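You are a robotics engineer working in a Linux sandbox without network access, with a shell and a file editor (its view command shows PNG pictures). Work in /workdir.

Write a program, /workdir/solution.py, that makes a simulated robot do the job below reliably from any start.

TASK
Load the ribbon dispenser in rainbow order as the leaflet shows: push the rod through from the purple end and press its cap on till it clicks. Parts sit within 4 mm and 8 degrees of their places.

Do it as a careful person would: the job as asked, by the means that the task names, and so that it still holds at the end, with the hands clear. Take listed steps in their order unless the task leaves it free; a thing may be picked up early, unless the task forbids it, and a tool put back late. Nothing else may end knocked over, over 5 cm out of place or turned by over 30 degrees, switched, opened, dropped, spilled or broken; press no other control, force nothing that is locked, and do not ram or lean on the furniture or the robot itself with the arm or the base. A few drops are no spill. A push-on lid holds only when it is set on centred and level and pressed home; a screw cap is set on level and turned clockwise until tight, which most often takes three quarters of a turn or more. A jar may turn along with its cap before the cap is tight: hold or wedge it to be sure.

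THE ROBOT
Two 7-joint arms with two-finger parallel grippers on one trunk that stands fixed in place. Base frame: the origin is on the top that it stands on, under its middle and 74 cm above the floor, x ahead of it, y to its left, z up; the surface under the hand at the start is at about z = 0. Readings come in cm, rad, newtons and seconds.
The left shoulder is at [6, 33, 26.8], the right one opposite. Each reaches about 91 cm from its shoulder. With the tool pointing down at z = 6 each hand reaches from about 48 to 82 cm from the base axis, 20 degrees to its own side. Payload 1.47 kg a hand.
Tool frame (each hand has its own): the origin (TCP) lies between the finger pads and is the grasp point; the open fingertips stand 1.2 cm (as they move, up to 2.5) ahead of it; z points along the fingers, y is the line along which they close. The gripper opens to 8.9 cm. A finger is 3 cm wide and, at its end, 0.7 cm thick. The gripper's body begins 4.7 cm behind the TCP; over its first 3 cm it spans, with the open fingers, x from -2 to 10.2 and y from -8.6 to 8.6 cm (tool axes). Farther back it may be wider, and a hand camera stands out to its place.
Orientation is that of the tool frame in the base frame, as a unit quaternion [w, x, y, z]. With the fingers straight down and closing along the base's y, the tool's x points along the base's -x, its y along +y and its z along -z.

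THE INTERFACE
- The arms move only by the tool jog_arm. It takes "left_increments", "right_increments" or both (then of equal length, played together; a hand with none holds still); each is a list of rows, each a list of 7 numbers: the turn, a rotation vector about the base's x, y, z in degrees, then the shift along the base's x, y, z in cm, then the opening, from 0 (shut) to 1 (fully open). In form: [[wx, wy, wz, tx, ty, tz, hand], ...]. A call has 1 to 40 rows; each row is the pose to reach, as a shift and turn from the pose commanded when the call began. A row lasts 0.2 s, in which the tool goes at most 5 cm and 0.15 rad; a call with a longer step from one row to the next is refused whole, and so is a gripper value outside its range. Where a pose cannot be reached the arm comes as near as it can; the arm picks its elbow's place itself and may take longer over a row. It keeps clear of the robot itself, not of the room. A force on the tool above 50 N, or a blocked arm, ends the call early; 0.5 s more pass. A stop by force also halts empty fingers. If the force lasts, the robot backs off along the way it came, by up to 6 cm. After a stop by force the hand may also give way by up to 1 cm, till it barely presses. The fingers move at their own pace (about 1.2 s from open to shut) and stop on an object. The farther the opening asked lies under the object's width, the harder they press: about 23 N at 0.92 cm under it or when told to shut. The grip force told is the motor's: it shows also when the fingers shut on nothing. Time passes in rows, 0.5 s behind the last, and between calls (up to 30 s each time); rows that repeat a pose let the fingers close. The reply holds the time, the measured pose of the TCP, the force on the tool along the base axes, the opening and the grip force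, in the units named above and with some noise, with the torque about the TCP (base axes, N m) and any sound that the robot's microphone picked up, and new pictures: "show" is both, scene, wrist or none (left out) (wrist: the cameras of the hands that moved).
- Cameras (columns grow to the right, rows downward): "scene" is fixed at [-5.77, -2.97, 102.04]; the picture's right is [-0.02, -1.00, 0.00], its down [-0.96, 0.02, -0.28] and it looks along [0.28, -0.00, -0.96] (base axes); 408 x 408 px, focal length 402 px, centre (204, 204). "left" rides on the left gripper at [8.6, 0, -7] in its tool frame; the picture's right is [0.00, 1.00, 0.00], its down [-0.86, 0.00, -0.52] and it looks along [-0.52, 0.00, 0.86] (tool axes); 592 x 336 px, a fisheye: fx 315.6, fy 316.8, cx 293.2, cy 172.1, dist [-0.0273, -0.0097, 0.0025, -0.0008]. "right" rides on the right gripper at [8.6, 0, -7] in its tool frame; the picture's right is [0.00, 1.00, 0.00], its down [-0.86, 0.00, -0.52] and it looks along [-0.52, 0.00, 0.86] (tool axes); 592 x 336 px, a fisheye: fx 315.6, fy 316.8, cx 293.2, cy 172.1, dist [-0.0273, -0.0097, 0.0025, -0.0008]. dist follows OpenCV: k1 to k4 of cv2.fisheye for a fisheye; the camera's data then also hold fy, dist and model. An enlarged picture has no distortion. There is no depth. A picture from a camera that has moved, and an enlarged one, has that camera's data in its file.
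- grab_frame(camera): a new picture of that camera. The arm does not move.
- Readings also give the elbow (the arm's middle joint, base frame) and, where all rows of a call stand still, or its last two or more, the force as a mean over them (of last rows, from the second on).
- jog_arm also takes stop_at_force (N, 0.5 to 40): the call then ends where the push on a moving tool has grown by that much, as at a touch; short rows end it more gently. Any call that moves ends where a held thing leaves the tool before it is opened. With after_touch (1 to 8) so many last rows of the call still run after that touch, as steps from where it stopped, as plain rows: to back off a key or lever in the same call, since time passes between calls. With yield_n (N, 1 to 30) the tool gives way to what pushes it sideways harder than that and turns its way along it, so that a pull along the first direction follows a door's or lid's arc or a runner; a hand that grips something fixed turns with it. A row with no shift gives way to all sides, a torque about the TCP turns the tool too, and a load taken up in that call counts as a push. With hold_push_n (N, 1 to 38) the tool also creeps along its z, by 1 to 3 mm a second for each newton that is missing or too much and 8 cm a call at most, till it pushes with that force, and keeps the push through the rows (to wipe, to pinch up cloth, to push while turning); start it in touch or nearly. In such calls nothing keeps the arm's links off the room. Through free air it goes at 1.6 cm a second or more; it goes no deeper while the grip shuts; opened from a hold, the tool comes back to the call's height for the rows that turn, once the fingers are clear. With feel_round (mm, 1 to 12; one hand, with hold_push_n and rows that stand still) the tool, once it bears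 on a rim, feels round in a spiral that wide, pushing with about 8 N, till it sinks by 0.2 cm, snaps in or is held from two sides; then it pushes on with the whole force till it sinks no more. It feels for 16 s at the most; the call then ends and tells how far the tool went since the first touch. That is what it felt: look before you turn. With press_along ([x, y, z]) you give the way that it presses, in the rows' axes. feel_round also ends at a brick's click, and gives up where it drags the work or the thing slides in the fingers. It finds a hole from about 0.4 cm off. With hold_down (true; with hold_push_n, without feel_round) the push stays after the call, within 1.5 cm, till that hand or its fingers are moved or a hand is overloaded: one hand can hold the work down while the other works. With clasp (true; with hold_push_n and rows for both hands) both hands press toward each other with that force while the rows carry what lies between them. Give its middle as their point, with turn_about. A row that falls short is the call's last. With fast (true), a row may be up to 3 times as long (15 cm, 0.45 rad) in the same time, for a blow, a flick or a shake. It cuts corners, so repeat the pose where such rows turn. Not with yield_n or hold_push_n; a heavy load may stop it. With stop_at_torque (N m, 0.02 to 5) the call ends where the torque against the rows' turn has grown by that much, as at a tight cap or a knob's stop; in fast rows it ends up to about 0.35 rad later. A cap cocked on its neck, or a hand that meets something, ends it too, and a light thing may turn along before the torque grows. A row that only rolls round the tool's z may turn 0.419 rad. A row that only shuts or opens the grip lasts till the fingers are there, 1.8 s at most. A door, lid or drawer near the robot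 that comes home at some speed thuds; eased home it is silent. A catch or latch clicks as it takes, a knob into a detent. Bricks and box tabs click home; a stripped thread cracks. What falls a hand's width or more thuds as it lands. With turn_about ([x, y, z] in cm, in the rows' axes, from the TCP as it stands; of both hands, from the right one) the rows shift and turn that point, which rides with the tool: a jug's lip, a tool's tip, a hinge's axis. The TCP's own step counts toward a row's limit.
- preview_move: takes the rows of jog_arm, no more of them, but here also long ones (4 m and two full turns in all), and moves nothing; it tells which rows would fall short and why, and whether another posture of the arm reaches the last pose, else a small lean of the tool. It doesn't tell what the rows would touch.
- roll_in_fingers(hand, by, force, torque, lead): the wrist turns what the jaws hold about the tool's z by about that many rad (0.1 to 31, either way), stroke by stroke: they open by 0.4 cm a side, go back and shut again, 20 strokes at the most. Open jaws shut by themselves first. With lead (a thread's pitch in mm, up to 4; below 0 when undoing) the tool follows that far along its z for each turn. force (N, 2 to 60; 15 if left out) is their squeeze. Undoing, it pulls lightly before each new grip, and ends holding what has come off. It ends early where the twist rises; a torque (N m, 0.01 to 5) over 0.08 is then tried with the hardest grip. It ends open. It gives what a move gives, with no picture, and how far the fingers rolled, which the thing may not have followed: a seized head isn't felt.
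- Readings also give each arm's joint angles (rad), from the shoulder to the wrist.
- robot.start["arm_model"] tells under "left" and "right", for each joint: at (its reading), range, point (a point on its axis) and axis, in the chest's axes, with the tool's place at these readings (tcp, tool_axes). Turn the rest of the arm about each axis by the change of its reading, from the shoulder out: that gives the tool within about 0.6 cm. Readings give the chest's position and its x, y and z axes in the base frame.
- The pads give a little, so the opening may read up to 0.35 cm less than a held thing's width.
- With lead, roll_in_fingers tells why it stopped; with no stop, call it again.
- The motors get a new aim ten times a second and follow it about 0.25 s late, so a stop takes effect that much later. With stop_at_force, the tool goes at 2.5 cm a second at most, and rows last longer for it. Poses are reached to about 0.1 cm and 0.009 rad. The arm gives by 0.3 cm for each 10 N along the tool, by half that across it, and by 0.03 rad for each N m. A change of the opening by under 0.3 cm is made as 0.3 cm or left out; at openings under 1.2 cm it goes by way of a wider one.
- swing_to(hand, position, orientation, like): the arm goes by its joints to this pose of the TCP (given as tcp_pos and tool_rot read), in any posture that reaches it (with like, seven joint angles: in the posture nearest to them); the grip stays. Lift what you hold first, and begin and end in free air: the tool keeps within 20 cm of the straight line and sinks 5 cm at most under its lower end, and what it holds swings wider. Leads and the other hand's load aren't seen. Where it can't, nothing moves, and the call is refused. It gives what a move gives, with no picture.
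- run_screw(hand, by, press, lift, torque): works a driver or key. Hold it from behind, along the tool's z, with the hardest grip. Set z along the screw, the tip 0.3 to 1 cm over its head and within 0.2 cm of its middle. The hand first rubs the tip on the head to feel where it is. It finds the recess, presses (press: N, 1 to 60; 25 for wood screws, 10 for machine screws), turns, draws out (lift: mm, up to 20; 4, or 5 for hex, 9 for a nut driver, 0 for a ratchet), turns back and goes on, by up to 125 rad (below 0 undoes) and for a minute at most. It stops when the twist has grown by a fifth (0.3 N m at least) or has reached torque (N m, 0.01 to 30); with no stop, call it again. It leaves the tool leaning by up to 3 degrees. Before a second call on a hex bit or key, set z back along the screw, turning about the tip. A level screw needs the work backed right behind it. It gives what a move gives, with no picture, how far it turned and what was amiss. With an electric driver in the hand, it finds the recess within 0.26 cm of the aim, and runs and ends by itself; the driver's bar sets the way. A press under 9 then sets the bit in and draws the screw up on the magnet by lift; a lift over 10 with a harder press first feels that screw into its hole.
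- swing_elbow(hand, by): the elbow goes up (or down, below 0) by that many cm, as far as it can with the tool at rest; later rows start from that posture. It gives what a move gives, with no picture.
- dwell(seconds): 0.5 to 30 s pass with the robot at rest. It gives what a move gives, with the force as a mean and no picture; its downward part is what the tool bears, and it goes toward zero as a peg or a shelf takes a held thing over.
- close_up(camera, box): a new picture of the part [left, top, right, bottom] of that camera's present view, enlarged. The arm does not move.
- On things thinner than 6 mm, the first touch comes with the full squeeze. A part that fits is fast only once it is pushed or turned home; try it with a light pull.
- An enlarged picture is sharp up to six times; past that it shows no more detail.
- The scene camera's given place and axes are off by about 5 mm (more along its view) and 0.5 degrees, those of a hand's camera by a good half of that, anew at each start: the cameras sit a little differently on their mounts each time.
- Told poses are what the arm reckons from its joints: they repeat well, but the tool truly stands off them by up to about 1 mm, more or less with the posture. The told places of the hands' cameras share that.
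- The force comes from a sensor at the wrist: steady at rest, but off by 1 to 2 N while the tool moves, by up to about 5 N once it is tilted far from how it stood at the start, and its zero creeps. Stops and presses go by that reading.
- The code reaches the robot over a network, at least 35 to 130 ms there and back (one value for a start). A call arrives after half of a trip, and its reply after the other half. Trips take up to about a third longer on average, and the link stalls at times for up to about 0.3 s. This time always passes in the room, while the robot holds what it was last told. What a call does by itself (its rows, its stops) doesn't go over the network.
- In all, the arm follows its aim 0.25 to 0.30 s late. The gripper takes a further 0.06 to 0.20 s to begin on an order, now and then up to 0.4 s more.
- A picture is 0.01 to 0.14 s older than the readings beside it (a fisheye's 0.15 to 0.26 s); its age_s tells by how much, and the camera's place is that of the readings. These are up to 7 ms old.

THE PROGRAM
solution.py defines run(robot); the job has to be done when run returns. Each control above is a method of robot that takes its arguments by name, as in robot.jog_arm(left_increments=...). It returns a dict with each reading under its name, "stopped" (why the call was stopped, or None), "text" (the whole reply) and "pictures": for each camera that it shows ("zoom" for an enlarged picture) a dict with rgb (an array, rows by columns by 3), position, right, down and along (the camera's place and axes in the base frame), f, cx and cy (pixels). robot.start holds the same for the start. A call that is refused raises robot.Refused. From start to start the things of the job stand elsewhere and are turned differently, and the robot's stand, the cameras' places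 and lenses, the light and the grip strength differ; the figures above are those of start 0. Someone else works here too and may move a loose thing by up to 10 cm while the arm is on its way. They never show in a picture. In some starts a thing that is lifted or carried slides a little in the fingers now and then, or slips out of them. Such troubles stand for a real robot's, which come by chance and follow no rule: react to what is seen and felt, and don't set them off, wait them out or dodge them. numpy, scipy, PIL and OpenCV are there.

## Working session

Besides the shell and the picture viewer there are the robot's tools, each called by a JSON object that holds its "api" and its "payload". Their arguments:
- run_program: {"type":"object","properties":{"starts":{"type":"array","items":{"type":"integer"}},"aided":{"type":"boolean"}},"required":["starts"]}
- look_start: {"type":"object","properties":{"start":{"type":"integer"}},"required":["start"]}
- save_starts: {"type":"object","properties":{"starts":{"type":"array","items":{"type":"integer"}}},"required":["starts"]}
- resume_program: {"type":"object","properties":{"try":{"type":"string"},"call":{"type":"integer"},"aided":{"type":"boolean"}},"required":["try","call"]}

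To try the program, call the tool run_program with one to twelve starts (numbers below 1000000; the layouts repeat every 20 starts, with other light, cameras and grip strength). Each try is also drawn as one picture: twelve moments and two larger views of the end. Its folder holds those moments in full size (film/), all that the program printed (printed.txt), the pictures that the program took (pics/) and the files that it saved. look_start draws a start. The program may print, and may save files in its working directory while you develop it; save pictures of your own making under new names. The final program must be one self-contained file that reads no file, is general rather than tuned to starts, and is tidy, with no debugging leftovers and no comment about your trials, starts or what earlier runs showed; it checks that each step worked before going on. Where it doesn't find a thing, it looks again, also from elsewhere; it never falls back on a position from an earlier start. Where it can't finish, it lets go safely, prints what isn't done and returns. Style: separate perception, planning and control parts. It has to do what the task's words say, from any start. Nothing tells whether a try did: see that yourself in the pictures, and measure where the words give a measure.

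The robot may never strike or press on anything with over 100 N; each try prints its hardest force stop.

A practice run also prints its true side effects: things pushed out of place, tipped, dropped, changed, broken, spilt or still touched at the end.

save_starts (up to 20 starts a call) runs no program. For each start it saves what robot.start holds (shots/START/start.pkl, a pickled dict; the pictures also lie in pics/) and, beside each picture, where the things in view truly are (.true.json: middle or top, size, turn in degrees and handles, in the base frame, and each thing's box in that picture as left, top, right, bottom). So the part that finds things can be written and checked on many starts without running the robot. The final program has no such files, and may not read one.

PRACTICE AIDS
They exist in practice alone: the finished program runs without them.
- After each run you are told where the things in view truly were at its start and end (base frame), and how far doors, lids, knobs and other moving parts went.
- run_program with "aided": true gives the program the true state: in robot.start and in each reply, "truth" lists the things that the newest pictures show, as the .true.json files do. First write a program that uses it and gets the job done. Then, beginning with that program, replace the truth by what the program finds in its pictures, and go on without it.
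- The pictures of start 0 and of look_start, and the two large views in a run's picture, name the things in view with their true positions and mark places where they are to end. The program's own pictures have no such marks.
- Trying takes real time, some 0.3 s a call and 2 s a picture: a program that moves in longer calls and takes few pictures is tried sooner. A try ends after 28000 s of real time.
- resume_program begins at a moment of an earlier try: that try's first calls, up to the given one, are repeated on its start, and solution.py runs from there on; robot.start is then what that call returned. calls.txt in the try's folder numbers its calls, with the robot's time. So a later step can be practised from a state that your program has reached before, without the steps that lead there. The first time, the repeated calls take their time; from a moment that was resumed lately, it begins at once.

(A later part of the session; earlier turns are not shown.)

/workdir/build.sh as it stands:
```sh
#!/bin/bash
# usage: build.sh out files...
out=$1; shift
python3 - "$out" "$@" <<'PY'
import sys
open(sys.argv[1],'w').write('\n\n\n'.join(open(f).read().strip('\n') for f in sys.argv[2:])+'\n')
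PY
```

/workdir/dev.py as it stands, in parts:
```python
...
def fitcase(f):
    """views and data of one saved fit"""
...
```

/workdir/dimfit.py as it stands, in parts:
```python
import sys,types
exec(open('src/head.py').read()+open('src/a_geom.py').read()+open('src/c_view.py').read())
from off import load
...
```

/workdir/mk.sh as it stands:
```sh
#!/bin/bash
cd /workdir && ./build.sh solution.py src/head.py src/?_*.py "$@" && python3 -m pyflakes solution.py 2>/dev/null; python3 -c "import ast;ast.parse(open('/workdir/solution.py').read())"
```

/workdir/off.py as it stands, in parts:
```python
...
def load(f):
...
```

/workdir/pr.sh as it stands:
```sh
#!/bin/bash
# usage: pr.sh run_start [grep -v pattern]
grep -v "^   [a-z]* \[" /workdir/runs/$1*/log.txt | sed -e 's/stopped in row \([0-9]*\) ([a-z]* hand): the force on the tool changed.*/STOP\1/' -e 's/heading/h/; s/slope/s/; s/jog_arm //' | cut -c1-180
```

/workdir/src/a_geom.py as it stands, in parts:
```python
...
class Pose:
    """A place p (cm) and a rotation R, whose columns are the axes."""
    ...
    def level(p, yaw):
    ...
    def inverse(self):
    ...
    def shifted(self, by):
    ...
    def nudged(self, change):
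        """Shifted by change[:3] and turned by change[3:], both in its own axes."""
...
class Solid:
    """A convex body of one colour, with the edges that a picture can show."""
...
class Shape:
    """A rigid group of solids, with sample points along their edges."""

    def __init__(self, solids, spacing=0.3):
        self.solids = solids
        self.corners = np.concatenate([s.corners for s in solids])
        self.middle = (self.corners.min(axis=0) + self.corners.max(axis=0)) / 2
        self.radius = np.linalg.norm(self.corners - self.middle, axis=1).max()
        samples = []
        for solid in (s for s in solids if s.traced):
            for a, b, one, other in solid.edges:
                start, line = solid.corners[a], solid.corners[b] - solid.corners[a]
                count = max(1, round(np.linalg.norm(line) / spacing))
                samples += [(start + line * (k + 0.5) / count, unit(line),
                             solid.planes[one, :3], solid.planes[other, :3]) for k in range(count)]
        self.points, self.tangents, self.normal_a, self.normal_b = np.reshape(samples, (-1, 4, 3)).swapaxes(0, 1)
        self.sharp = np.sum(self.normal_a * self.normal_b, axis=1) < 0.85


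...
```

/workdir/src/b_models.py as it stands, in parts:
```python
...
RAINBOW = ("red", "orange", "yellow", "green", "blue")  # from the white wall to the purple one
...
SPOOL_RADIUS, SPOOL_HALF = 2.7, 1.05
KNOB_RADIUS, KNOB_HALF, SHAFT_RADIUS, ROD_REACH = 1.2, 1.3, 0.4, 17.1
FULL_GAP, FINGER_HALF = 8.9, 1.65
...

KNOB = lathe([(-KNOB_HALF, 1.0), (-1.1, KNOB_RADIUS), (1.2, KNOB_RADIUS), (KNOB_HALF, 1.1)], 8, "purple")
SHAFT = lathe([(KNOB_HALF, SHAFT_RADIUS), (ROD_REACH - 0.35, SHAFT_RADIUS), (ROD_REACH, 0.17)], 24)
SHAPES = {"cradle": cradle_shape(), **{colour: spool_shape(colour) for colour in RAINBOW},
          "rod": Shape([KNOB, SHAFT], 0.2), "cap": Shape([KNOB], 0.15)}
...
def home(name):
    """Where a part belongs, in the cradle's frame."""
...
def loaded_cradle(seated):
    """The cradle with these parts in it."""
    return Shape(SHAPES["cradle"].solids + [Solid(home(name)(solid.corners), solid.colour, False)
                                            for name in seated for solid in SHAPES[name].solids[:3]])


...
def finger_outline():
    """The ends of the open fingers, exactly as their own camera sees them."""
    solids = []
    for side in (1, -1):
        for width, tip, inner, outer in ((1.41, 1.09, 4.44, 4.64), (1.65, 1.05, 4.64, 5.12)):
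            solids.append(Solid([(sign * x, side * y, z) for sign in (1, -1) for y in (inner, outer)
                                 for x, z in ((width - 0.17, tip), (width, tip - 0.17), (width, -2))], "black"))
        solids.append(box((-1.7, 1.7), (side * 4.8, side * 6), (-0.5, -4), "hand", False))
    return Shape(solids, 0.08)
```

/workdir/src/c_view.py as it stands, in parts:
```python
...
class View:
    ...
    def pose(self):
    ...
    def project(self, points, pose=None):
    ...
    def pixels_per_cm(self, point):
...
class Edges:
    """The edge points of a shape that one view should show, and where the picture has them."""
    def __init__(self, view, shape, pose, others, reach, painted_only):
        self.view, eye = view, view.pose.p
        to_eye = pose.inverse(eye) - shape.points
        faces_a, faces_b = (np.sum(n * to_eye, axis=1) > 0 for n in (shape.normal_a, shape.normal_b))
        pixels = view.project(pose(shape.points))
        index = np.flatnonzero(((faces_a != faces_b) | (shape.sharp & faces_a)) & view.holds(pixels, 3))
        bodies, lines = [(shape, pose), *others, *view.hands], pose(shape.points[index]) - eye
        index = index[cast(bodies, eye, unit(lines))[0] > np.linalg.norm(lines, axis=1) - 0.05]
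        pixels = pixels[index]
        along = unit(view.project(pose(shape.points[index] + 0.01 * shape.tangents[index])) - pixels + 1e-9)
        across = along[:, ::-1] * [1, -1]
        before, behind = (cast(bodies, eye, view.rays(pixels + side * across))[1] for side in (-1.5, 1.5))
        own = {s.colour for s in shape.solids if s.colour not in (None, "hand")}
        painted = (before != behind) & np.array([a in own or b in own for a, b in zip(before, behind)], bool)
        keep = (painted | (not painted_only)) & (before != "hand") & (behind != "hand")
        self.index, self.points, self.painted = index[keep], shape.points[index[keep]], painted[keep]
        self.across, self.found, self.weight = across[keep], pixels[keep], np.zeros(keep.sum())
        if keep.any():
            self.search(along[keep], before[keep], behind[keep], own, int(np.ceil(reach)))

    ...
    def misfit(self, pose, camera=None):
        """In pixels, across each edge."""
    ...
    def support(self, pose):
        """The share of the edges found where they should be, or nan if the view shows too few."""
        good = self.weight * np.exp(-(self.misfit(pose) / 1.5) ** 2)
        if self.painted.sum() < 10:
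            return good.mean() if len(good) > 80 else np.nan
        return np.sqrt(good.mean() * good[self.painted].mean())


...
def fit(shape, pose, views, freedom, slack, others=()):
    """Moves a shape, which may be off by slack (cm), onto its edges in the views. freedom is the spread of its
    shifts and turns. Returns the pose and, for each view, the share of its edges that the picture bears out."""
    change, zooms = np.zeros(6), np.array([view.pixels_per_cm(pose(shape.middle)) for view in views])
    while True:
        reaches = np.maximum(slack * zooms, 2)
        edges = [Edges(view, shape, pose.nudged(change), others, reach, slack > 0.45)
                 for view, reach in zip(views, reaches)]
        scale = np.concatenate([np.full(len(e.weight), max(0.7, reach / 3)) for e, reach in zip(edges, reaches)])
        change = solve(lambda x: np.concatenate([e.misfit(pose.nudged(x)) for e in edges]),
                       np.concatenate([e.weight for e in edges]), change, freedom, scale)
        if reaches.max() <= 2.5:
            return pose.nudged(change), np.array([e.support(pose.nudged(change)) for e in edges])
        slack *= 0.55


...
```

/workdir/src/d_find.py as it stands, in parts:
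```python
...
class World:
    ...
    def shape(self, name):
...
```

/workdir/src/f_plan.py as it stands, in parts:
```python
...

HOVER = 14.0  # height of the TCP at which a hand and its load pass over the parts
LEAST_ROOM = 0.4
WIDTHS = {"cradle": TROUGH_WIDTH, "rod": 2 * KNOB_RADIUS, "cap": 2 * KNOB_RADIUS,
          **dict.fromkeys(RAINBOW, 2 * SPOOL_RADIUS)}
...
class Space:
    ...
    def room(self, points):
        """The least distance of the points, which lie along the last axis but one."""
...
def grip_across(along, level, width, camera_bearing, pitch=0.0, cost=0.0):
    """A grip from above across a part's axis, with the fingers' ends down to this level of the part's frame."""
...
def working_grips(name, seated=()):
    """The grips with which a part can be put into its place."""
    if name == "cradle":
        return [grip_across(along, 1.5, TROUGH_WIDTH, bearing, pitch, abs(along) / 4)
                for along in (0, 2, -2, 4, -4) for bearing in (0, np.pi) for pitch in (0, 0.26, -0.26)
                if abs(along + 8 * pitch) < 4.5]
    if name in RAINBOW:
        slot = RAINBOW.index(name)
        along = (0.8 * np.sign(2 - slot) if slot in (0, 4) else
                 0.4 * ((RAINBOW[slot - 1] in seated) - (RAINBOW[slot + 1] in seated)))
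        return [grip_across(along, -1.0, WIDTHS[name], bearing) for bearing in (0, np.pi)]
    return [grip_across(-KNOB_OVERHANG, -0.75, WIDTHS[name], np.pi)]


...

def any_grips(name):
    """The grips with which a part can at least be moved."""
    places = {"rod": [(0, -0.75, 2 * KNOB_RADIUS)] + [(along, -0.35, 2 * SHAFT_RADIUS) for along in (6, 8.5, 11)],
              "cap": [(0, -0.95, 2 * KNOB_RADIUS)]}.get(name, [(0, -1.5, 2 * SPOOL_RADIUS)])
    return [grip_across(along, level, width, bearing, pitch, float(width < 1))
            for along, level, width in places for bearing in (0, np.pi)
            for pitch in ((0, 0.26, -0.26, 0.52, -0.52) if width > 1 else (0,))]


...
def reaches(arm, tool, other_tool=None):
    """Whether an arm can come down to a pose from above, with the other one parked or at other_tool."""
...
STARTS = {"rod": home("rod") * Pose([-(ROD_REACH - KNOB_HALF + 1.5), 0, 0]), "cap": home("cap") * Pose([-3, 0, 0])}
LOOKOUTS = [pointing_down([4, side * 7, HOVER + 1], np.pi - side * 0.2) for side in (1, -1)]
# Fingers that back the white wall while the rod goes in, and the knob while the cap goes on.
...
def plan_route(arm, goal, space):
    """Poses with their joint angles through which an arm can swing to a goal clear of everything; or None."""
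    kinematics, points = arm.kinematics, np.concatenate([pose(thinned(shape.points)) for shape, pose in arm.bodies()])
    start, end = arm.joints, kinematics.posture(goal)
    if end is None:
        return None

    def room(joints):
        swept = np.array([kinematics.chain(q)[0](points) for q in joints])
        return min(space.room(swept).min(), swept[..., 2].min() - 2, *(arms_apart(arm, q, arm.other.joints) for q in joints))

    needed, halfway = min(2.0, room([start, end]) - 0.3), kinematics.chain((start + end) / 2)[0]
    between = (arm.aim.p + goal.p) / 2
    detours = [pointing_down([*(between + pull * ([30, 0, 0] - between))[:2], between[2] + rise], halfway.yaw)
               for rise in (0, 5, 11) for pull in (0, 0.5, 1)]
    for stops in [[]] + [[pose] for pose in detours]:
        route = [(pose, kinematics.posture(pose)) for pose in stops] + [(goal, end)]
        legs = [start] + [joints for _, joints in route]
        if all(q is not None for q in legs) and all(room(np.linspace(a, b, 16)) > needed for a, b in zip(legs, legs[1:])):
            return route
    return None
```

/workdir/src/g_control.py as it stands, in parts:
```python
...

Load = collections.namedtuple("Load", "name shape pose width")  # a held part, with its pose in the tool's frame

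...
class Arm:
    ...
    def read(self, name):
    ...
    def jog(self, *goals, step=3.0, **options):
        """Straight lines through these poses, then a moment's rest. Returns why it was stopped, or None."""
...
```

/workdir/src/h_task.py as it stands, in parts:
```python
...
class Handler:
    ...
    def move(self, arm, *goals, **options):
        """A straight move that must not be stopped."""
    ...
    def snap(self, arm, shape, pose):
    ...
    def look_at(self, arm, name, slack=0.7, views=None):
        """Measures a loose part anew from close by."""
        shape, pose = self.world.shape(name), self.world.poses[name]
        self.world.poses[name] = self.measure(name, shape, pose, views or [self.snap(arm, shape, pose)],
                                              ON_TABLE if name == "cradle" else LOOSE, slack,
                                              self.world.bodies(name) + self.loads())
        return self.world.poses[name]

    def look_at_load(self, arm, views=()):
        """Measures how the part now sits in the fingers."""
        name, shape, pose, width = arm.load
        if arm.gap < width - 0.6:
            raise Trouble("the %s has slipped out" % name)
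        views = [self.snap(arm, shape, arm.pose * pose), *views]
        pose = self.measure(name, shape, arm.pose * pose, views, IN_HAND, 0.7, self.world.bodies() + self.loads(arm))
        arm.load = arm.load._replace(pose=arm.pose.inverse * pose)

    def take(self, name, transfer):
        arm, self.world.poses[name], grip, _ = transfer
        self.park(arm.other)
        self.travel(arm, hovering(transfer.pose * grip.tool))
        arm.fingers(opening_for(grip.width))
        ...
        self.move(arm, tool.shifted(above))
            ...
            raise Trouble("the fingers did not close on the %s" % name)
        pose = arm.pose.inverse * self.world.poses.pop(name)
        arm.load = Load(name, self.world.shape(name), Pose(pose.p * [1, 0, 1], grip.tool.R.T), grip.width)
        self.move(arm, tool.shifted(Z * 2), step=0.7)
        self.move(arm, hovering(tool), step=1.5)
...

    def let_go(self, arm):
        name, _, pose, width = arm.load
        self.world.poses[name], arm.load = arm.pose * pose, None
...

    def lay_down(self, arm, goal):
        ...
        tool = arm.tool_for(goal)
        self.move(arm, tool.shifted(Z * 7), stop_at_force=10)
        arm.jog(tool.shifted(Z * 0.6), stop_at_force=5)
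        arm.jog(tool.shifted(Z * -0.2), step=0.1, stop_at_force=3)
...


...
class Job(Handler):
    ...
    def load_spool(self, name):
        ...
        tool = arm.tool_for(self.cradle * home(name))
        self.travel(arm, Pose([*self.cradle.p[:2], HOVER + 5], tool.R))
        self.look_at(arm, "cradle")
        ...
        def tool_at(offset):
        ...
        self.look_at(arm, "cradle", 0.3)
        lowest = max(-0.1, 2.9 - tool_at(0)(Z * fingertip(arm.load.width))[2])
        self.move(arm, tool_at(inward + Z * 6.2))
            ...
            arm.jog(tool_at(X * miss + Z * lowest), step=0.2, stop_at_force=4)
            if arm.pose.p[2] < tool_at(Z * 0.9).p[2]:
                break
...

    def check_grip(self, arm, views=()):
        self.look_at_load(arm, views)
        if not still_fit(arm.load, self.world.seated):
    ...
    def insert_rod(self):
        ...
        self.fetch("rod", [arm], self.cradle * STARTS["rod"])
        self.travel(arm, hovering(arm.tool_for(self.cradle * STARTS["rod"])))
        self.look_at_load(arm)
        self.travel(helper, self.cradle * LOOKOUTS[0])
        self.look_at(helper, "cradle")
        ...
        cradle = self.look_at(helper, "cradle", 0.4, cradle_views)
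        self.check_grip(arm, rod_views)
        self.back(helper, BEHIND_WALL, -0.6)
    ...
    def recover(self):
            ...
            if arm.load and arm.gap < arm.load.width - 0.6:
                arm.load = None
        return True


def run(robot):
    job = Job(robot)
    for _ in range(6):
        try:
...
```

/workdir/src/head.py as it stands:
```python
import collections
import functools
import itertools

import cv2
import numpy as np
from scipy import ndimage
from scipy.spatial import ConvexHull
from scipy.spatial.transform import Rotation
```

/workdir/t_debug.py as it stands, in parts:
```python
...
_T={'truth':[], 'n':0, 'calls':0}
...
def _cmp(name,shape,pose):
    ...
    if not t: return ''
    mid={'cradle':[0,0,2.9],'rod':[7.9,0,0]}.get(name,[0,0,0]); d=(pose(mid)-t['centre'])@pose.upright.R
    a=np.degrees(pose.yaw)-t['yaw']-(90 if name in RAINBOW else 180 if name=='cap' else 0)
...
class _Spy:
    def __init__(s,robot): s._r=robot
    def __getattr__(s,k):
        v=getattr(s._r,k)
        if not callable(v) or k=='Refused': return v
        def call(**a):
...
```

View /workdir/v/m.png

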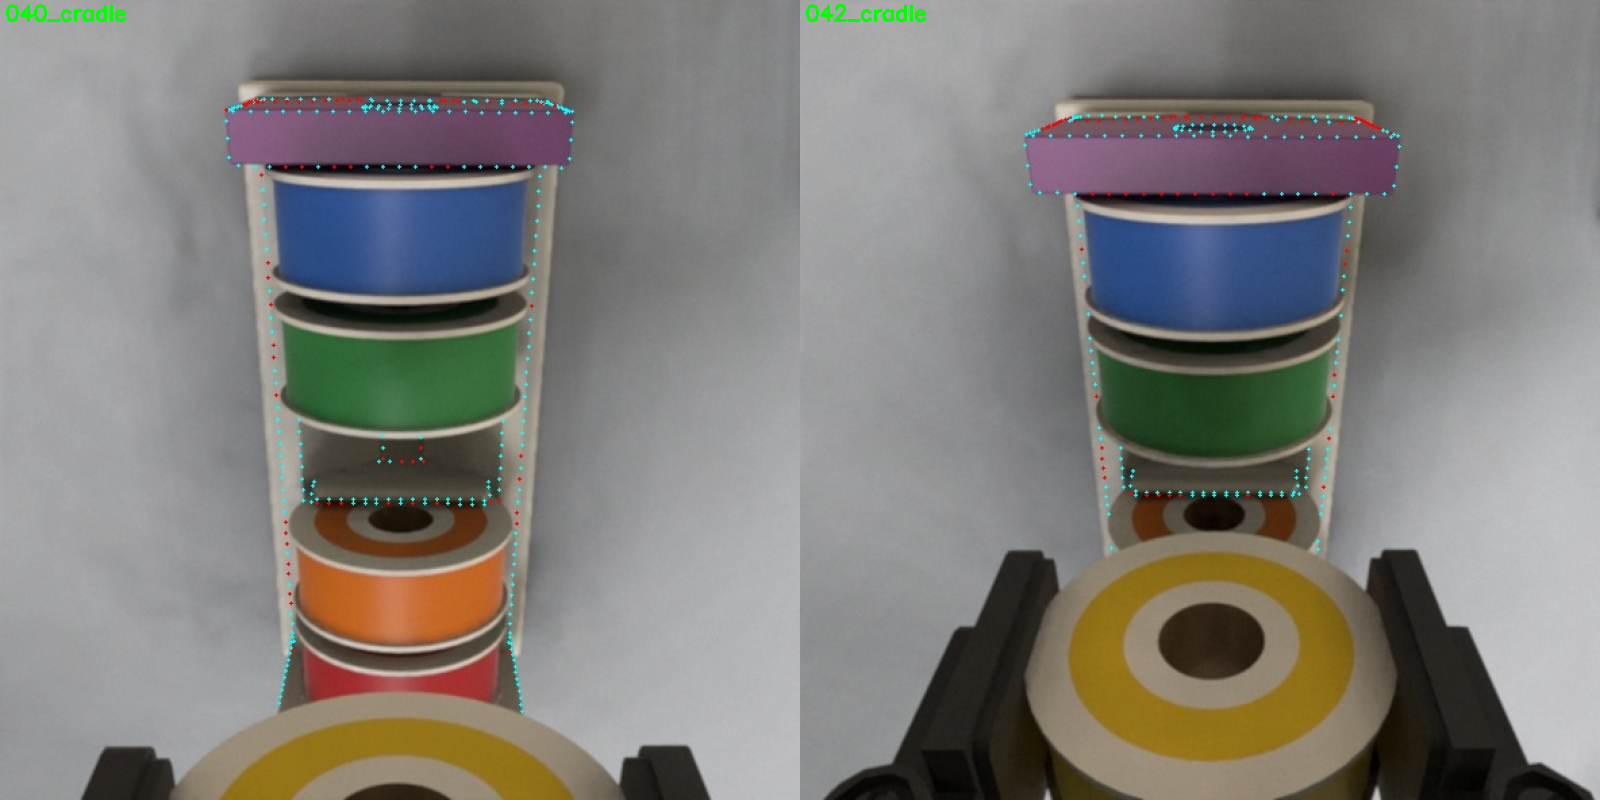

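```bash
cd /workdir && python3 - <<'PY'
s=open('src/a_geom.py').read()
s=s.replace('''    """A rigid group of solids, with sample points along their edges."""

    def __init__(self, solids, spacing=0.3):
        self.solids = solids
''','''    """A group of solids, which may shift against each other by play, with sample points along their edges."""

    def __init__(self, solids, spacing=0.3, play=0.03):
        self.solids, self.play = solids, play
''')
open('src/a_geom.py','w').write(s)
s=open('src/b_models.py').read()
s=s.replace('''    return Shape(SHAPES["cradle"].solids + [Solid(home(name)(solid.corners), solid.colour, False)
                                            for name in seated for solid in SHAPES[name].solids[:3]])''','''    parts = [Solid(home(name)(solid.corners), solid.colour) for name in seated for solid in SHAPES[name].solids[:3]]
    return Shape(SHAPES["cradle"].solids + parts, play=0.1) if parts else SHAPES["cradle"]''')
s=s.replace("return Shape(solids, 0.08)","return Shape(solids, 0.08, 0)")
open('src/b_models.py','w').write(s)
s=open('src/c_view.py').read()
s=s.replace('''        self.view, eye = view, view.pose.p
''','''        self.view, eye = view, view.pose.p
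        self.tolerance = max(1.5, shape.play * view.pixels_per_cm(pose(shape.middle)))
''').replace("(self.misfit(pose) / 1.5)","(self.misfit(pose) / self.tolerance)").replace("if reaches.max() <= 2.5:","if reaches.max() <= 2.5 or slack < 1.5 * shape.play:")
open('src/c_view.py','w').write(s)

s=open('src/f_plan.py').read()
s=s.replace("HOVER = 14.0","HOVER = 12.5").replace("HOVER + 1]","HOVER + 2.5]").replace("min(2.0, room(","min(1.2, room(")
s=s.replace("0.4 * ((RAINBOW","0.5 * ((RAINBOW")
s=s.replace('''def any_grips(''','''def lowest_fingertips(name, seated):
    """How far down the fingers can follow a spool: to the trough, or to the rims of its two neighbours."""
    slot = RAINBOW.index(name)
    return 4.9 if slot not in (0, 4) and {RAINBOW[slot - 1], RAINBOW[slot + 1]} <= set(seated) else 2.9


def any_grips(''')
s=s.replace("return [grip_across(along, -1.0, WIDTHS[name], bearing) for bearing in (0, np.pi)]","level = -1.0 if along else -0.8\n        return [grip_across(along, level, WIDTHS[name], bearing) for bearing in (0, np.pi)]")
open('src/f_plan.py','w').write(s)

s=open('src/g_control.py').read()
s=s.replace('''Load = collections.namedtuple("Load", "name shape pose width")  # a held part, with its pose in the tool's frame''','''# A held part, with its pose in the tool's frame and the pose that it was taken from.
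Load = collections.namedtuple("Load", "name shape pose width origin")''')
open('src/g_control.py','w').write(s)

s=open('src/h_task.py').read()
s=s.replace("name, shape, pose, width = arm.load","name, shape, pose, width, _ = arm.load").replace("name, _, pose, width = arm.load","name, _, pose, width, _ = arm.load")
s=s.replace('''        pose = arm.pose.inverse * self.world.poses.pop(name)
        arm.load = Load(name, self.world.shape(name), Pose(pose.p * [1, 0, 1], grip.tool.R.T), grip.width)
''','''        origin = self.world.poses.pop(name)
        in_hand = Pose(arm.pose.inverse(origin.p) * [1, 0, 1], grip.tool.R.T)
        arm.load = Load(name, self.world.shape(name), in_hand, grip.width, origin)
''')
s=s.replace("HOVER + 5]","HOVER + 0.5]")
s=s.replace("max(-0.1, 2.9 - tool_at(0)","max(-0.1, lowest_fingertips(name, self.world.seated) - tool_at(0)").replace("tool_at(Z * 0.9).p[2]","tool_at(Z * (lowest + 0.45)).p[2]")
s=s.replace("self.move(arm, tool.shifted(Z * 7), stop_at_force=10)\n        arm.jog(tool.shifted(Z * 0.6)","arm.jog(tool.shifted(Z * 0.6)")
s=s.replace('''                arm.load = None
        return True''','''                arm.load = None
            if arm.load:
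                try:
                    self.lay_down(arm, arm.load.origin)
                except Trouble as trouble:
                    print(trouble)
        return True''')
open('src/h_task.py','w').write(s)
PY
./mk.sh t_debug.py
```

```text
(no output)
```

{"api": "run_program", "payload": {"starts": [3], "aided": true}}

```text
start 3: the program ran to its end; ended at 890 s after 492 calls; force stops 0; side effects: none; picture: runs/012_start3/film.png
truly, at the start (base frame, cm): dispenser cradle middle [36.7, -25.4, 2.9], turned -141.0 degrees; red ribbon spool middle [33.6, 1.8, 4.2], turned -17.0 degrees; orange ribbon spool middle [38.1, 16.7, 4.2], turned -17.0 degrees; yellow ribbon spool middle [32.1, -3.2, 4.2], turned -17.0 degrees; green ribbon spool middle [36.6, 11.7, 4.2], turned -17.0 degrees; blue ribbon spool middle [35.1, 6.8, 4.2], turned -17.0 degrees; wooden rod middle [14.6, -0.6, 2.0], turned 93.0 degrees; purple end cap middle [24.4, 13.3, 1.2], turned 102.0 degrees; spool rest middle [35.1, 6.8, 1.8], turned -107.0 degrees; leaflet middle [60.4, 2.1, 13.3], turned -95.0 degrees; letter a block middle [43.5, -43.8, 1.4], turned -87.0 degrees; thumb nut middle [29.0, -43.5, 0.6], turned 0.0 degrees; letter o block middle [43.9, -49.0, 1.4], turned -94.0 degrees; rod rest middle [14.6, -1.0, 1.1], turned -87.0 degrees; letter k block middle [43.5, -54.2, 1.4], turned -90.0 degrees
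truly, at the end (base frame, cm): dispenser cradle middle [38.1, -20.0, 2.9], turned 75.0 degrees; red ribbon spool middle [36.7, -25.1, 4.2], turned -28.0 degrees; orange ribbon spool middle [37.4, -22.6, 4.2], turned -15.0 degrees; yellow ribbon spool middle [38.1, -20.0, 4.2], turned -15.0 degrees; green ribbon spool middle [38.8, -17.5, 4.2], turned -53.0 degrees; blue ribbon spool middle [39.4, -15.0, 4.2], turned -15.0 degrees; wooden rod middle [14.4, -0.6, 2.0], turned 96.0 degrees; purple end cap middle [24.4, 13.3, 1.2], turned 102.0 degrees; rod rest middle [14.5, -1.0, 1.1], turned -86.0 degrees; leaflet middle [60.4, 2.1, 13.3], turned -95.0 degrees; spool rest middle [35.0, 6.8, 1.8], turned -107.0 degrees; letter a block middle [43.5, -43.8, 1.4], turned -87.0 degrees; thumb nut middle [29.0, -43.5, 0.6], turned 0.0 degrees; letter o block middle [43.9, -49.0, 1.4], turned -94.0 degrees; letter k block middle [43.5, -54.2, 1.4], turned -90.0 degrees
#45 the right hand was stopped on its way (stopped (right hand): the held thing left the tool; the commanded pose is now the measured one)
#82 the right hand did not get to its goal (stopped in row 6 (right hand): the held thing left the tool; the commanded pose is now the measured one)
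#291 the rod is not as expected
#355 the rod is not as expected
#419 the rod is not as expected
#483 the rod is not as expected
```

```bash
cd /workdir && ./pr.sh 012_start3 | grep -n "" | sed -n '9,16p;21,27p;92,135p'
```

```text
9:#44 cpu44 lay_down right 
10:   #45 t96 swing_to right p[ 37.8  -21.76  12.68] f[-0.1  0.3  0.2] gap 4.81 stopped (right hand): the held thing left the tool; the commanded pose is now th {'heard': 'thud'}
11:   TEXT ['heard: thud'] ['stopped', 'text', 'time', 'chest position', 'chest axes', 'heard', 'stopped (right hand)', 'truth', 'pictures']
12:the right hand was stopped on its way (stopped (right hand): the held thing left the tool; the commanded pose is now the measured one)
13:#45 cpu45 recover 
14:#45 cpu45 survey 
15:  seated () cal [np.True_, np.True_]
16:#71 cpu75 move_cradle 
21:   #82 t180 right p[ 37.34 -21.68  12.49] f[0.2 0.4 0.8] gap 4.81 stopped in row 6 (right hand): the held thing left the tool; the commanded pose  
22:the right hand did not get to its goal (stopped in row 6 (right hand): the held thing left the tool; the commanded pose is now the measured one)
23:#82 cpu95 recover 
24:#82 cpu95 survey 
25:  seated () cal [np.True_, np.True_]
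26:#108 cpu130 move_cradle 
27:#108 cpu148 take cradle right c0.0 -> [38.00 -20.00 0.00] h 75.0 s 0.0
92:  fit040 #233 cradle [38.15 -19.95 0.11] h 74.8 s 0.5 moved [-0.01 -0.01  0.08] sup [0.75] err [ 0.04 -0.03  0.11] -0.2
93:  fit041 #234 green [38.80 -17.46 4.22] h 74.8 s 0.0 moved [ 0.02  0.02 -0.12] sup [0.71] err [0.04 0.01 0.02] -21.2
94:#234 cpu168 load_spool yellow
95:#234 cpu168 take yellow right c0.0 -> [38.14 -19.99 4.31] h 74.8 s 0.5
96:  fit042 #240 yellow [32.03 -3.18 4.20] h 73.4 s 0.2 moved [0.07 0.15 0.13] sup [0.72] err [ 0.    0.07 -0.  ] -0.6
97:  fit043 #242 yellow [32.05 -3.16 4.22] h 73.4 s 0.4 moved [ 0.02 -0.01  0.02] sup [0.7] err [0.03 0.06 0.02] -0.6
98:   #244 t439 right p[31.95 -3.18  5.63] f[-0.3  0.2  0.7] gap 7.08  
99:  fit044 #248 yellow [31.87 -3.15 11.05] h 73.3 s 0.2 moved [-0.03  0.13 -0.02] sup [0.84] err [0.01 0.14 0.05] -7.7
100:  fit045 #251 cradle [37.93 -19.98 -0.03] h 74.7 s 0.6 moved [-0.09  0.21 -0.15] sup [0.56] err [-0.06  0.17 -0.03] -0.3
101:  fit046 #253 yellow [37.88 -20.08 10.39] h 74.9 s 0.6 moved [-0.01  0.    0.02] sup [0.83] err [-0.01  0.12 -0.01] 19.9
102:  fit047 #254 cradle [37.96 -19.97 -0.06] h 74.8 s 0.6 moved [ 0.02 -0.03 -0.03] sup [0.56] err [-0.04  0.14 -0.06] -0.2
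103:   #256 t454 right p[ 38.06 -20.12   8.34] f[-0.4  0.5  0.5] gap 5.31  
104:   #258 t458 right p[ 38.09 -20.11   7.13] f[-0.3  0.3  0.6] gap 5.31  
105:#258 cpu172 let_go right
106:  fit048 #261 cradle [37.95 -19.93 0.00] h 74.8 s 0.7 moved [0.04 0.02 0.06] sup [0.6] err [-0.    0.16  0.  ] -0.2
107:  fit049 #262 yellow [37.97 -19.89 4.23] h 74.7 s 0.2 moved [0.09 0.   0.03] sup [0.78] err [0.07 0.16 0.03] -0.3
108:#262 cpu173 insert_rod 
109:#262 cpu174 take rod left c0.0 -> [44.72 4.97 4.51] h -105.2 s -0.7
110:  fit050 #268 rod [14.92 -8.67 2.17] h 93.3 s -0.0 moved [0.   0.09 0.28] sup [0.86] err [-0.18  0.15  0.16] 0.3
111:  fit051 #270 rod [14.94 -8.69 2.08] h 93.3 s 0.4 moved [-0.02 -0.02 -0.09] sup [0.86] err [-0.2   0.13  0.13] 0.3
112:   #272 t479 left p[14.96 -9.35  3.89] f[-0.7  0.1  0.5] gap 4.05  
113:  fit052 #276 rod [14.91 -8.66 10.74] h 93.1 s -0.0 moved [ 0.04  0.07 -0.02] sup [0.66] err [-0.16  0.13  0.04] 137.1
114:  fit053 #279 rod [44.65 4.92 10.68] h -105.4 s -0.7 moved [ 0.06 -0.03  0.01] sup [0.82] err [-0.02  0.05  0.09] 1.6
115:  fit054 #282 cradle [38.09 -20.07 -0.01] h 75.1 s 0.7 moved [-0.1  -0.17 -0.01] sup [0.67] err [-0.11 -0.01 -0.01] 0.1
116:   #284 t498 left p[44.88  5.6   6.34] f[-0.5 -0.2  0.4] gap 2.39  
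117:  fit055 #290 cradle [38.10 -20.09 -0.02] h 74.8 s 0.3 moved [-0.01 -0.01 -0.01] sup [0.67 0.7 ] err [-0.1  -0.03 -0.02] -0.2
118:  fit057 #291 rod [44.71 4.72 4.36] h -104.9 s -0.4 moved [ 0.17  0.01 -0.18] sup [0.31 0.87 0.87] err [ 0.12  0.   -0.09] 0.1
119:the rod is not as expected
120:#291 cpu179 recover 
121:#291 cpu179 lay_down left 
122:  fit060 #295 rod [14.93 -8.75 10.69] h 93.6 s 0.2 moved [-0.06  0.02  0.01] sup [0.64] err [-0.16  0.07  0.03] 157.6
123:   #296 t514 left p[15.05 -9.42  4.49] f[-0.7  0.2  0.5] gap 2.39  
124:   #297 t516 left p[15.07 -9.38  3.89] f[-0.7 -0.1  1.1] gap 2.39 STOP9
125:#297 cpu180 let_go left
126:  fit061 #300 rod [14.94 -8.71 2.15] h 93.8 s 0.0 moved [-0.02  0.    0.07] sup [0.86] err [-0.12  0.09  0.15] -0.2
127:#300 cpu180 survey 
128:  seated ('red', 'orange', 'yellow', 'green', 'blue') cal [np.True_, np.True_]
129:#328 cpu223 insert_rod 
130:#328 cpu224 take rod left c0.0 -> [44.91 4.86 4.22] h -105.2 s -0.2
131:  fit062 #332 rod [14.92 -8.71 2.14] h 93.8 s 0.0 moved [-0.01  0.09  0.23] sup [0.84] err [-0.12  0.11  0.15] -0.2
132:  fit063 #334 rod [14.95 -8.73 2.08] h 93.8 s 0.2 moved [-0.02 -0.03 -0.06] sup [0.85] err [-0.14  0.09  0.11] -0.2
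133:   #336 t604 left p[14.99 -9.37  3.86] f[ 0.  -0.1  0.5] gap 4.00  
134:  fit064 #340 rod [14.88 -8.69 10.72] h 93.4 s -0.1 moved [ 0.03  0.07 -0.02] sup [0.61] err [-0.1   0.09  0.01] -87.6
135:  fit065 #343 rod [44.88 4.79 10.70] h -105.4 s -0.0 moved [ 0.06 -0.05  0.02] sup [0.82] err [-0.07 -0.03  0.1 ] -88.4
```

```bash
cd /workdir && python3 fits.py 012_start3 560 3 51 53 55 57 58 59
```

```text
(no output)
```

View /workdir/v/m.png

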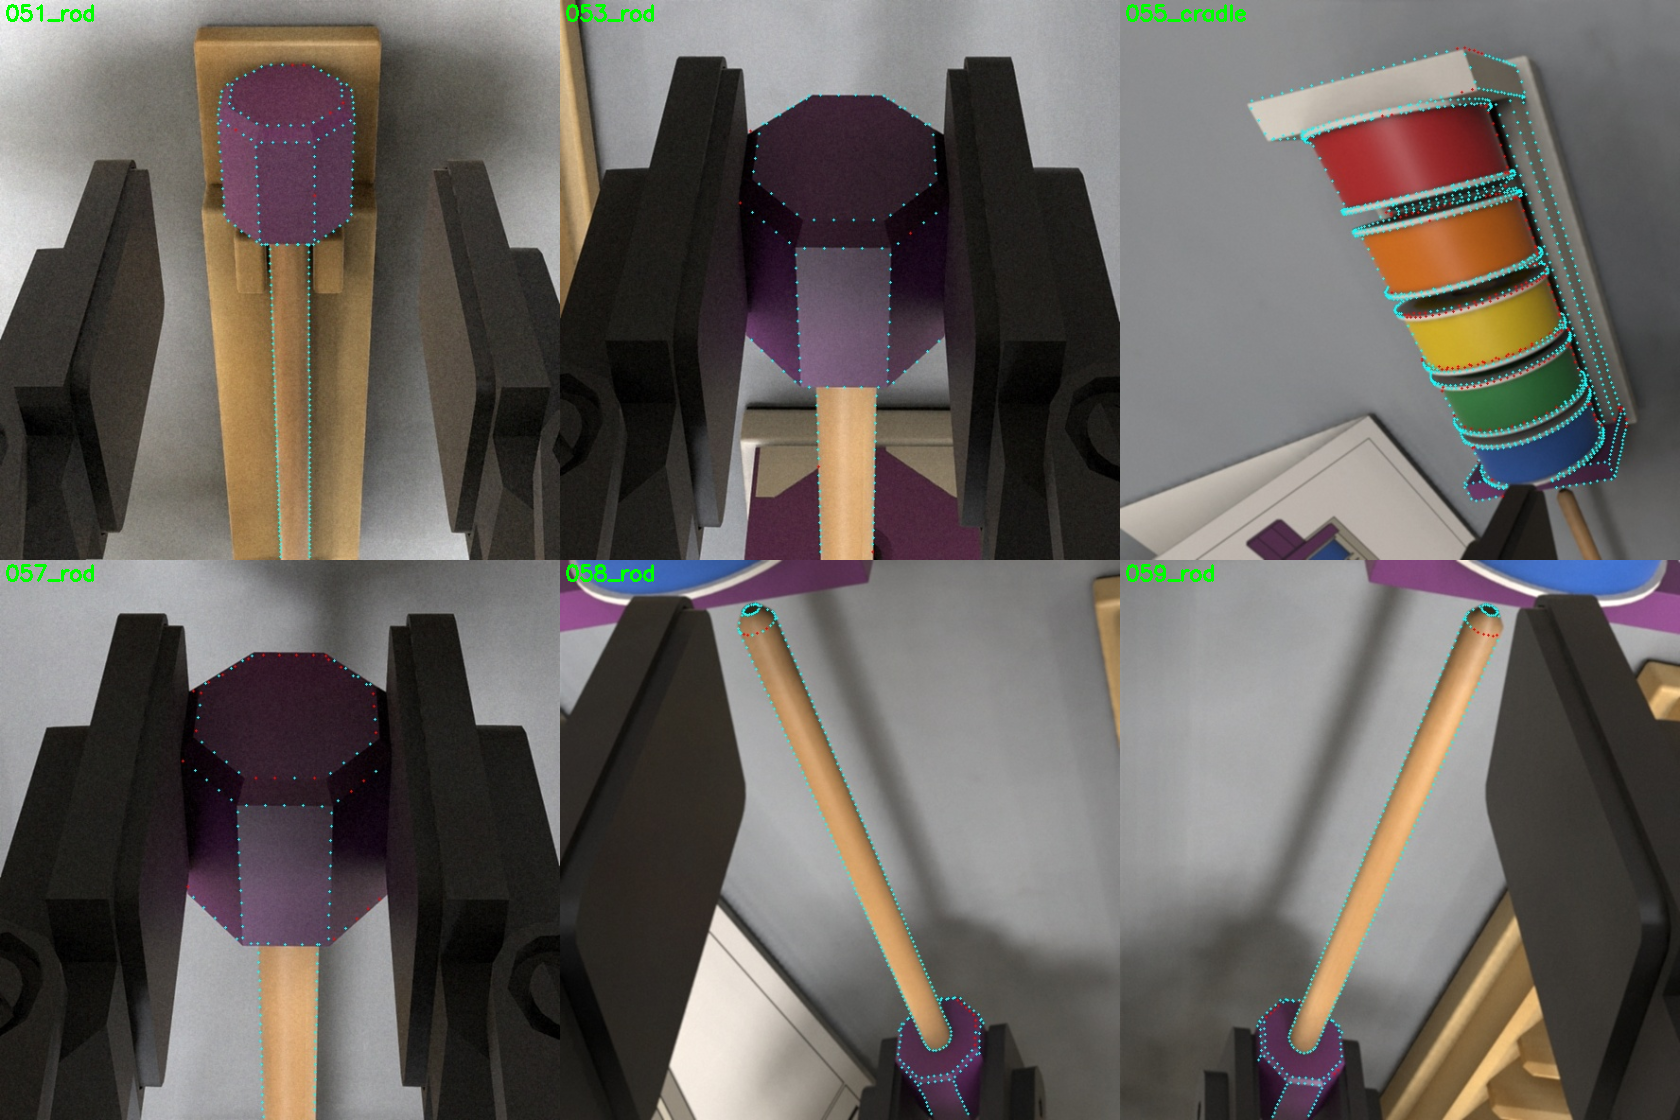

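```bash
cd /workdir && cat > d3.py <<'EOF'
exec(open('dev.py').read())
from scipy.optimize import least_squares
C=[fitcase(f) for f in sorted(glob.glob('runs/012_start3/fit*.pkl'))]; C=[c for c in C if c['name']=='rod' and len(c['V'])==1]
data=[]
for c in C:
    e=Edges(c['V'][0],c['shape'],c['fit'],c['others'],4,False); data.append((c,e))
def morph(pts,p):
    r0,r1,r2,xa,xb,xc,xd,rs=p[:8]; x=pts[:,0]; knob=x<=1.3001; out=pts.copy()
    xs=[-1.3,-1.1,1.2,1.3]
    out[knob,1:]*=(np.interp(x[knob],xs,[r0,r1,r1,r2])/np.interp(x[knob],xs,[1,1.2,1.2,1.1]))[:,None]; out[knob,0]=np.interp(x[knob],xs,[xa,xb,xc,xd]); out[~knob,1:]*=rs/.4
    return out
p0=np.r_[1,1.2,1.1,-1.3,-1.1,1.2,1.3,.4,7.9]
def res(p):
    out=[(p[:9]-p0)*[.1,.1,.1,100,.1,.1,.1,.1,.1]]
    for i,(c,e) in enumerate(data):
        pose=c['fit'].nudged(p[9+6*i:15+6*i])
        out+= [np.sum((e.view.project(pose(morph(e.points,p)))-e.found)*e.across,1)*e.weight*.5, (pose([p[8],0,0])-c['true'])/0.04]
        if c['true'][2]<2.2: out+=[[(pose.p[2]-2)/.02]]
    return np.concatenate(out)
p=least_squares(res,np.r_[p0,np.zeros(6*len(data))],loss='soft_l1').x
print(p[:9])
for i,(c,*_) in enumerate(data): q=c['fit'].nudged(p[9+6*i:15+6*i]); print(q,(q([p[8],0,0])-c['true'])@q.R)
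EOF
python3 d3.py
```

```text
[ 1.022  1.206  1.121 -1.303 -1.095  1.217  1.293  0.407  7.958]
[14.92 -8.58 2.00] heading 93.3 slope 0.3 [-0.027  0.146  0.04 ]
[14.94 -8.62 1.99] heading 93.3 slope 0.2 [-0.072  0.124  0.016]
[14.90 -8.56 10.65] heading 93.1 slope 0.3 [-0.008  0.125 -0.006]
[44.63 4.84 10.60] heading -105.4 slope -0.5 [0.122 0.044 0.029]
[14.93 -8.65 10.60] heading 93.6 slope 0.7 [ 0.001  0.069 -0.011]
[14.94 -8.63 2.00] heading 93.8 slope 0.3 [0.018 0.094 0.041]
[14.92 -8.63 2.00] heading 93.8 slope 0.3 [0.017 0.11  0.039]
[14.94 -8.67 1.99] heading 93.8 slope 0.1 [-0.019  0.089  0.007]
[14.89 -8.61 10.65] heading 93.5 slope 0.2 [ 0.037  0.094 -0.02 ]
[44.85 4.72 10.62] heading -105.3 slope 0.0 [ 0.07  -0.028  0.025]
[14.88 -8.73 10.60] heading 94.3 slope 0.5 [ 0.01   0.116 -0.04 ]
[14.92 -8.64 2.00] heading 93.9 slope 0.3 [0.012 0.118 0.041]
[14.94 -8.64 2.00] heading 93.9 slope 0.3 [0.005 0.102 0.04 ]
[14.96 -8.63 2.00] heading 93.9 slope 0.0 [0.015 0.079 0.009]
[14.87 -8.66 10.60] heading 94.0 slope 0.3 [-0.012  0.089 -0.066]
[44.86 4.70 10.55] heading -105.5 slope -2.6 [ 0.053  0.04  -0.012]
[14.93 -8.65 10.57] heading 94.0 slope 0.6 [ 0.001  0.131 -0.047]
[14.95 -8.58 1.99] heading 94.0 slope 0.3 [-0.035  0.119  0.037]
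[14.93 -8.59 1.99] heading 94.0 slope 0.3 [-0.038  0.134  0.029]
[14.96 -8.59 1.99] heading 94.0 slope 0.1 [-0.04   0.099  0.004]
[14.90 -8.61 10.62] heading 93.8 slope -0.1 [0.033 0.028 0.012]
[44.91 4.77 10.60] heading -105.4 slope 0.0 [0.098 0.025 0.002]
[14.91 -8.66 10.55] heading 94.3 slope 0.2 [-0.017  0.095 -0.015]
[14.89 -8.60 1.99] heading 94.3 slope 0.3 [-0.054  0.114  0.034]
```

```bash
cd /workdir && python3 - <<'PY'
s=open('src/b_models.py').read()
s=s.replace("1.2, 1.3, 0.4, 17.1","1.205, 1.3, 0.405, 17.15").replace("(-KNOB_HALF, 1.0), (-1.1, KNOB_RADIUS), (1.2, KNOB_RADIUS), (KNOB_HALF, 1.1)","(-KNOB_HALF, 1.02), (-1.1, KNOB_RADIUS), (1.21, KNOB_RADIUS), (KNOB_HALF, 1.12)")
open('src/b_models.py','w').write(s)
s=open('src/h_task.py').read()
s=s.replace("def look_at_load(self, arm, views=()):","def look_at_load(self, arm, views=None):").replace("views = [self.snap(arm, shape, arm.pose * pose), *views]","views = views or [self.snap(arm, shape, arm.pose * pose)]")
s=s.replace('''        shape, pose = self.world.shape(name), self.world.poses[name]
''','''        shape, pose = self.world.shape(name), self.world.poses[name]
        if name == "cradle":
            pose = Pose.level(pose.p * [1, 1, 0], pose.yaw)
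''')
s=s.replace('''    def check_grip(self, arm, views=()):
        self.look_at_load(arm, views)''','''    def check_grip(self, arm):
        self.look_at_load(arm)''').replace("self.check_grip(arm, rod_views)","self.look_at_load(arm, rod_views)")
s=s.replace('''STARTS["rod"])))
        self.look_at_load(arm)
''','''STARTS["rod"])))
        self.check_grip(arm)
''')
open('src/h_task.py','w').write(s)
s=open('t_debug.py').read()
s=s.replace("[7.9,0,0]","[7.95,0,0]")
s=s.replace("    def __init__(s,robot): s._r=robot\n","""    def __init__(s,robot):
        s._r=robot
        print(' START',list(robot.start), list(robot.start.get('pictures',{})))
""")
open('t_debug.py','w').write(s)
PY
./mk.sh t_debug.py
```

```text
(no output)
```

{"api": "resume_program", "payload": {"try": "012_start3", "call": 262, "aided": true}}

```text
start 3: the program crashed; ended at 462 s after 0 calls; force stops 0; side effects: none; picture: runs/013_start3/film.png
truly, at the start (base frame, cm): dispenser cradle middle [36.7, -25.4, 2.9], turned -141.0 degrees; red ribbon spool middle [33.6, 1.8, 4.2], turned -17.0 degrees; orange ribbon spool middle [38.1, 16.7, 4.2], turned -17.0 degrees; yellow ribbon spool middle [32.1, -3.2, 4.2], turned -17.0 degrees; green ribbon spool middle [36.6, 11.7, 4.2], turned -17.0 degrees; blue ribbon spool middle [35.1, 6.8, 4.2], turned -17.0 degrees; wooden rod middle [14.6, -0.6, 2.0], turned 93.0 degrees; purple end cap middle [24.4, 13.3, 1.2], turned 102.0 degrees; spool rest middle [35.1, 6.8, 1.8], turned -107.0 degrees; leaflet middle [60.4, 2.1, 13.3], turned -95.0 degrees; letter a block middle [43.5, -43.8, 1.4], turned -87.0 degrees; thumb nut middle [29.0, -43.5, 0.6], turned 0.0 degrees; letter o block middle [43.9, -49.0, 1.4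], turned -94.0 degrees; rod rest middle [14.6, -1.0, 1.1], turned -87.0 degrees; letter k block middle [43.5, -54.2, 1.4], turned -90.0 degrees
truly, at the end (base frame, cm): dispenser cradle middle [38.1, -20.0, 2.9], turned 75.0 degrees; red ribbon spool middle [36.7, -25.1, 4.2], turned -28.0 degrees; orange ribbon spool middle [37.4, -22.6, 4.2], turned -15.0 degrees; yellow ribbon spool middle [38.1, -20.0, 4.2], turned -15.0 degrees; green ribbon spool middle [38.8, -17.5, 4.2], turned -53.0 degrees; blue ribbon spool middle [39.4, -15.0, 4.2], turned -15.0 degrees; wooden rod middle [14.6, -0.6, 2.0], turned 93.0 degrees; purple end cap middle [24.4, 13.3, 1.2], turned 102.0 degrees; letter a block middle [43.5, -43.8, 1.4], turned -87.0 degrees; thumb nut middle [29.0, -43.5, 0.6], turned 0.0 degrees; spool rest middle [35.0, 6.8, 1.8], turned -107.0 degrees; leaflet middle [60.4, 2.1, 13.3], turned -95.0 degrees; letter o block middle [43.9, -49.0, 1.4], turned -94.0 degrees; rod rest middle [14.6, -1.0, 1.1], turned -87.0 degrees; letter k block middle [43.5, -54.2, 1.4], turned -90.0 degrees; stamp mount middle [33.5, -62.0, 2.0], turned -90.0 degrees
Traceback (most recent call last):
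  File "solution.py", line 1461, in run
    _run(_Spy(robot))
    ~~~~^^^^^^^^^^^^^
  File "solution.py", line 1373, in run
    job = Job(robot)
  File "solution.py", line 1089, in __init__
    self.rig, self.world = Rig(robot), World()
                           ~~~^^^^^^^
  File "solution.py", line 976, in __init__
    self.left, self.right = self.arms = [Arm(self, hand) for hand in ("left", "right")]
                                         ~~~^^^^^^^^^^^^
  File "solution.py", line 1027, in __init__
    self.camera = Camera(self)
                  ~~~~~~^^^^^^
  File "solution.py", line 995, in __init__
    self.whole = View(self.robot.start["pictures"][arm.hand], self.mount)
                      ~~~~~~~~~~~~~~~~~~~~~~~~~~~~^^^^^^^^^^
KeyError: 'left'
```

```bash
cd /workdir && python3 - <<'PY'
s=open('t_debug.py').read()
s=s.replace("""        print(' START',list(robot.start), list(robot.start.get('pictures',{})))
""","""        if 'left' not in robot.start.get('pictures',{}) or 'right' not in robot.start['pictures']:
            s.start=dict(robot.start); s.start['pictures']={h:robot.grab_frame(camera=h)['pictures'][h] for h in ('left','right')}; _T['calls']+=2
""")
open('t_debug.py','w').write(s)
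PY
./mk.sh t_debug.py
```

```text
(no output)
```

{"api": "resume_program", "payload": {"try": "012_start3", "call": 262, "aided": true}}

```text
start 3: the program ran to its end; ended at 791 s after 152 calls; force stops 0; side effects: none; picture: runs/014_start3/film.png
truly, at the start (base frame, cm): dispenser cradle middle [36.7, -25.4, 2.9], turned -141.0 degrees; red ribbon spool middle [33.6, 1.8, 4.2], turned -17.0 degrees; orange ribbon spool middle [38.1, 16.7, 4.2], turned -17.0 degrees; yellow ribbon spool middle [32.1, -3.2, 4.2], turned -17.0 degrees; green ribbon spool middle [36.6, 11.7, 4.2], turned -17.0 degrees; blue ribbon spool middle [35.1, 6.8, 4.2], turned -17.0 degrees; wooden rod middle [14.6, -0.6, 2.0], turned 93.0 degrees; purple end cap middle [24.4, 13.3, 1.2], turned 102.0 degrees; spool rest middle [35.1, 6.8, 1.8], turned -107.0 degrees; leaflet middle [60.4, 2.1, 13.3], turned -95.0 degrees; letter a block middle [43.5, -43.8, 1.4], turned -87.0 degrees; thumb nut middle [29.0, -43.5, 0.6], turned 0.0 degrees; letter o block middle [43.9, -49.0, 1.4], turned -94.0 degrees; rod rest middle [14.6, -1.0, 1.1], turned -87.0 degrees; letter k block middle [43.5, -54.2, 1.4], turned -90.0 degrees
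truly, at the end (base frame, cm): dispenser cradle middle [38.1, -20.0, 2.9], turned 75.0 degrees; red ribbon spool middle [36.7, -25.1, 4.2], turned -28.0 degrees; orange ribbon spool middle [37.4, -22.6, 4.2], turned -15.0 degrees; yellow ribbon spool middle [38.1, -20.0, 4.2], turned -15.0 degrees; green ribbon spool middle [38.8, -17.5, 4.2], turned -53.0 degrees; blue ribbon spool middle [39.4, -15.0, 4.2], turned -15.0 degrees; wooden rod middle [14.6, -0.6, 2.0], turned 93.0 degrees; purple end cap middle [24.4, 13.3, 1.2], turned 102.0 degrees; letter a block middle [43.5, -43.8, 1.4], turned -87.0 degrees; letter o block middle [43.9, -49.0, 1.4], turned -94.0 degrees; letter k block middle [43.5, -54.2, 1.4], turned -90.0 degrees; thumb nut middle [29.0, -43.5, 0.6], turned 0.0 degrees; leaflet middle [60.9, -62.0, 13.3], turned -90.0 degrees; stamp mount middle [33.5, -62.0, 2.0], turned -90.0 degrees; spool rest middle [35.0, 6.8, 1.8], turned -107.0 degrees; leaflet middle [60.4, 2.1, 13.3], turned -95.0 degrees
#32 not found: blue
#56 not found: blue
#80 not found: blue
#104 not found: blue
#128 not found: blue
#152 not found: blue
```

```bash
cd /workdir && head -24 runs/014_start3/log.txt; ls runs/014_start3/pics | grep png | head -30
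```

```text
#2 cpu1 survey 
  seated ('red', 'orange', 'yellow', 'green') cal [np.True_, np.True_]
   cradle [38.13 -20.09 -0.13] heading 74.7 slope -0.1
   rod [14.95 -8.63 1.81] heading 91.3 slope 0.0
   cap [24.40 13.19 0.95] heading 102.9 slope 0.2
not found: blue
#32 cpu31 recover 
#32 cpu31 survey 
  seated ('red', 'orange', 'yellow', 'green') cal [np.True_, np.True_]
   cradle [38.13 -20.11 -0.15] heading 74.7 slope -0.1
   rod [14.96 -8.64 1.81] heading 91.6 slope -0.3
   cap [24.41 13.19 0.93] heading 103.0 slope 0.4
not found: blue
#56 cpu64 recover 
#56 cpu64 survey 
  seated ('red', 'orange', 'yellow', 'green') cal [np.True_, np.True_]
   cradle [38.12 -20.12 -0.18] heading 74.7 slope -0.1
   rod [14.94 -8.66 1.76] heading 92.8 slope -0.2
   cap [24.40 13.17 0.92] heading 102.9 slope 0.7
not found: blue
#80 cpu94 recover 
#80 cpu94 survey 
  seated ('red', 'orange', 'yellow', 'green') cal [np.True_, np.True_]
   cradle [38.13 -20.10 -0.16] heading 74.7 slope -0.1
297_zoom.png
298_left.png
299_right.png
305_left.png
306_zoom.png
307_left.png
310_left.png
313_left.png
320_right.png
321_zoom.png
322_right.png
325_right.png
328_right.png
335_left.png
338_left.png
341_left.png
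347_right.png
350_right.png
353_right.png
361_left.png
364_left.png
367_left.png
373_right.png
376_right.png
379_right.png
386_left.png
389_left.png
392_left.png
398_right.png
401_right.png
```

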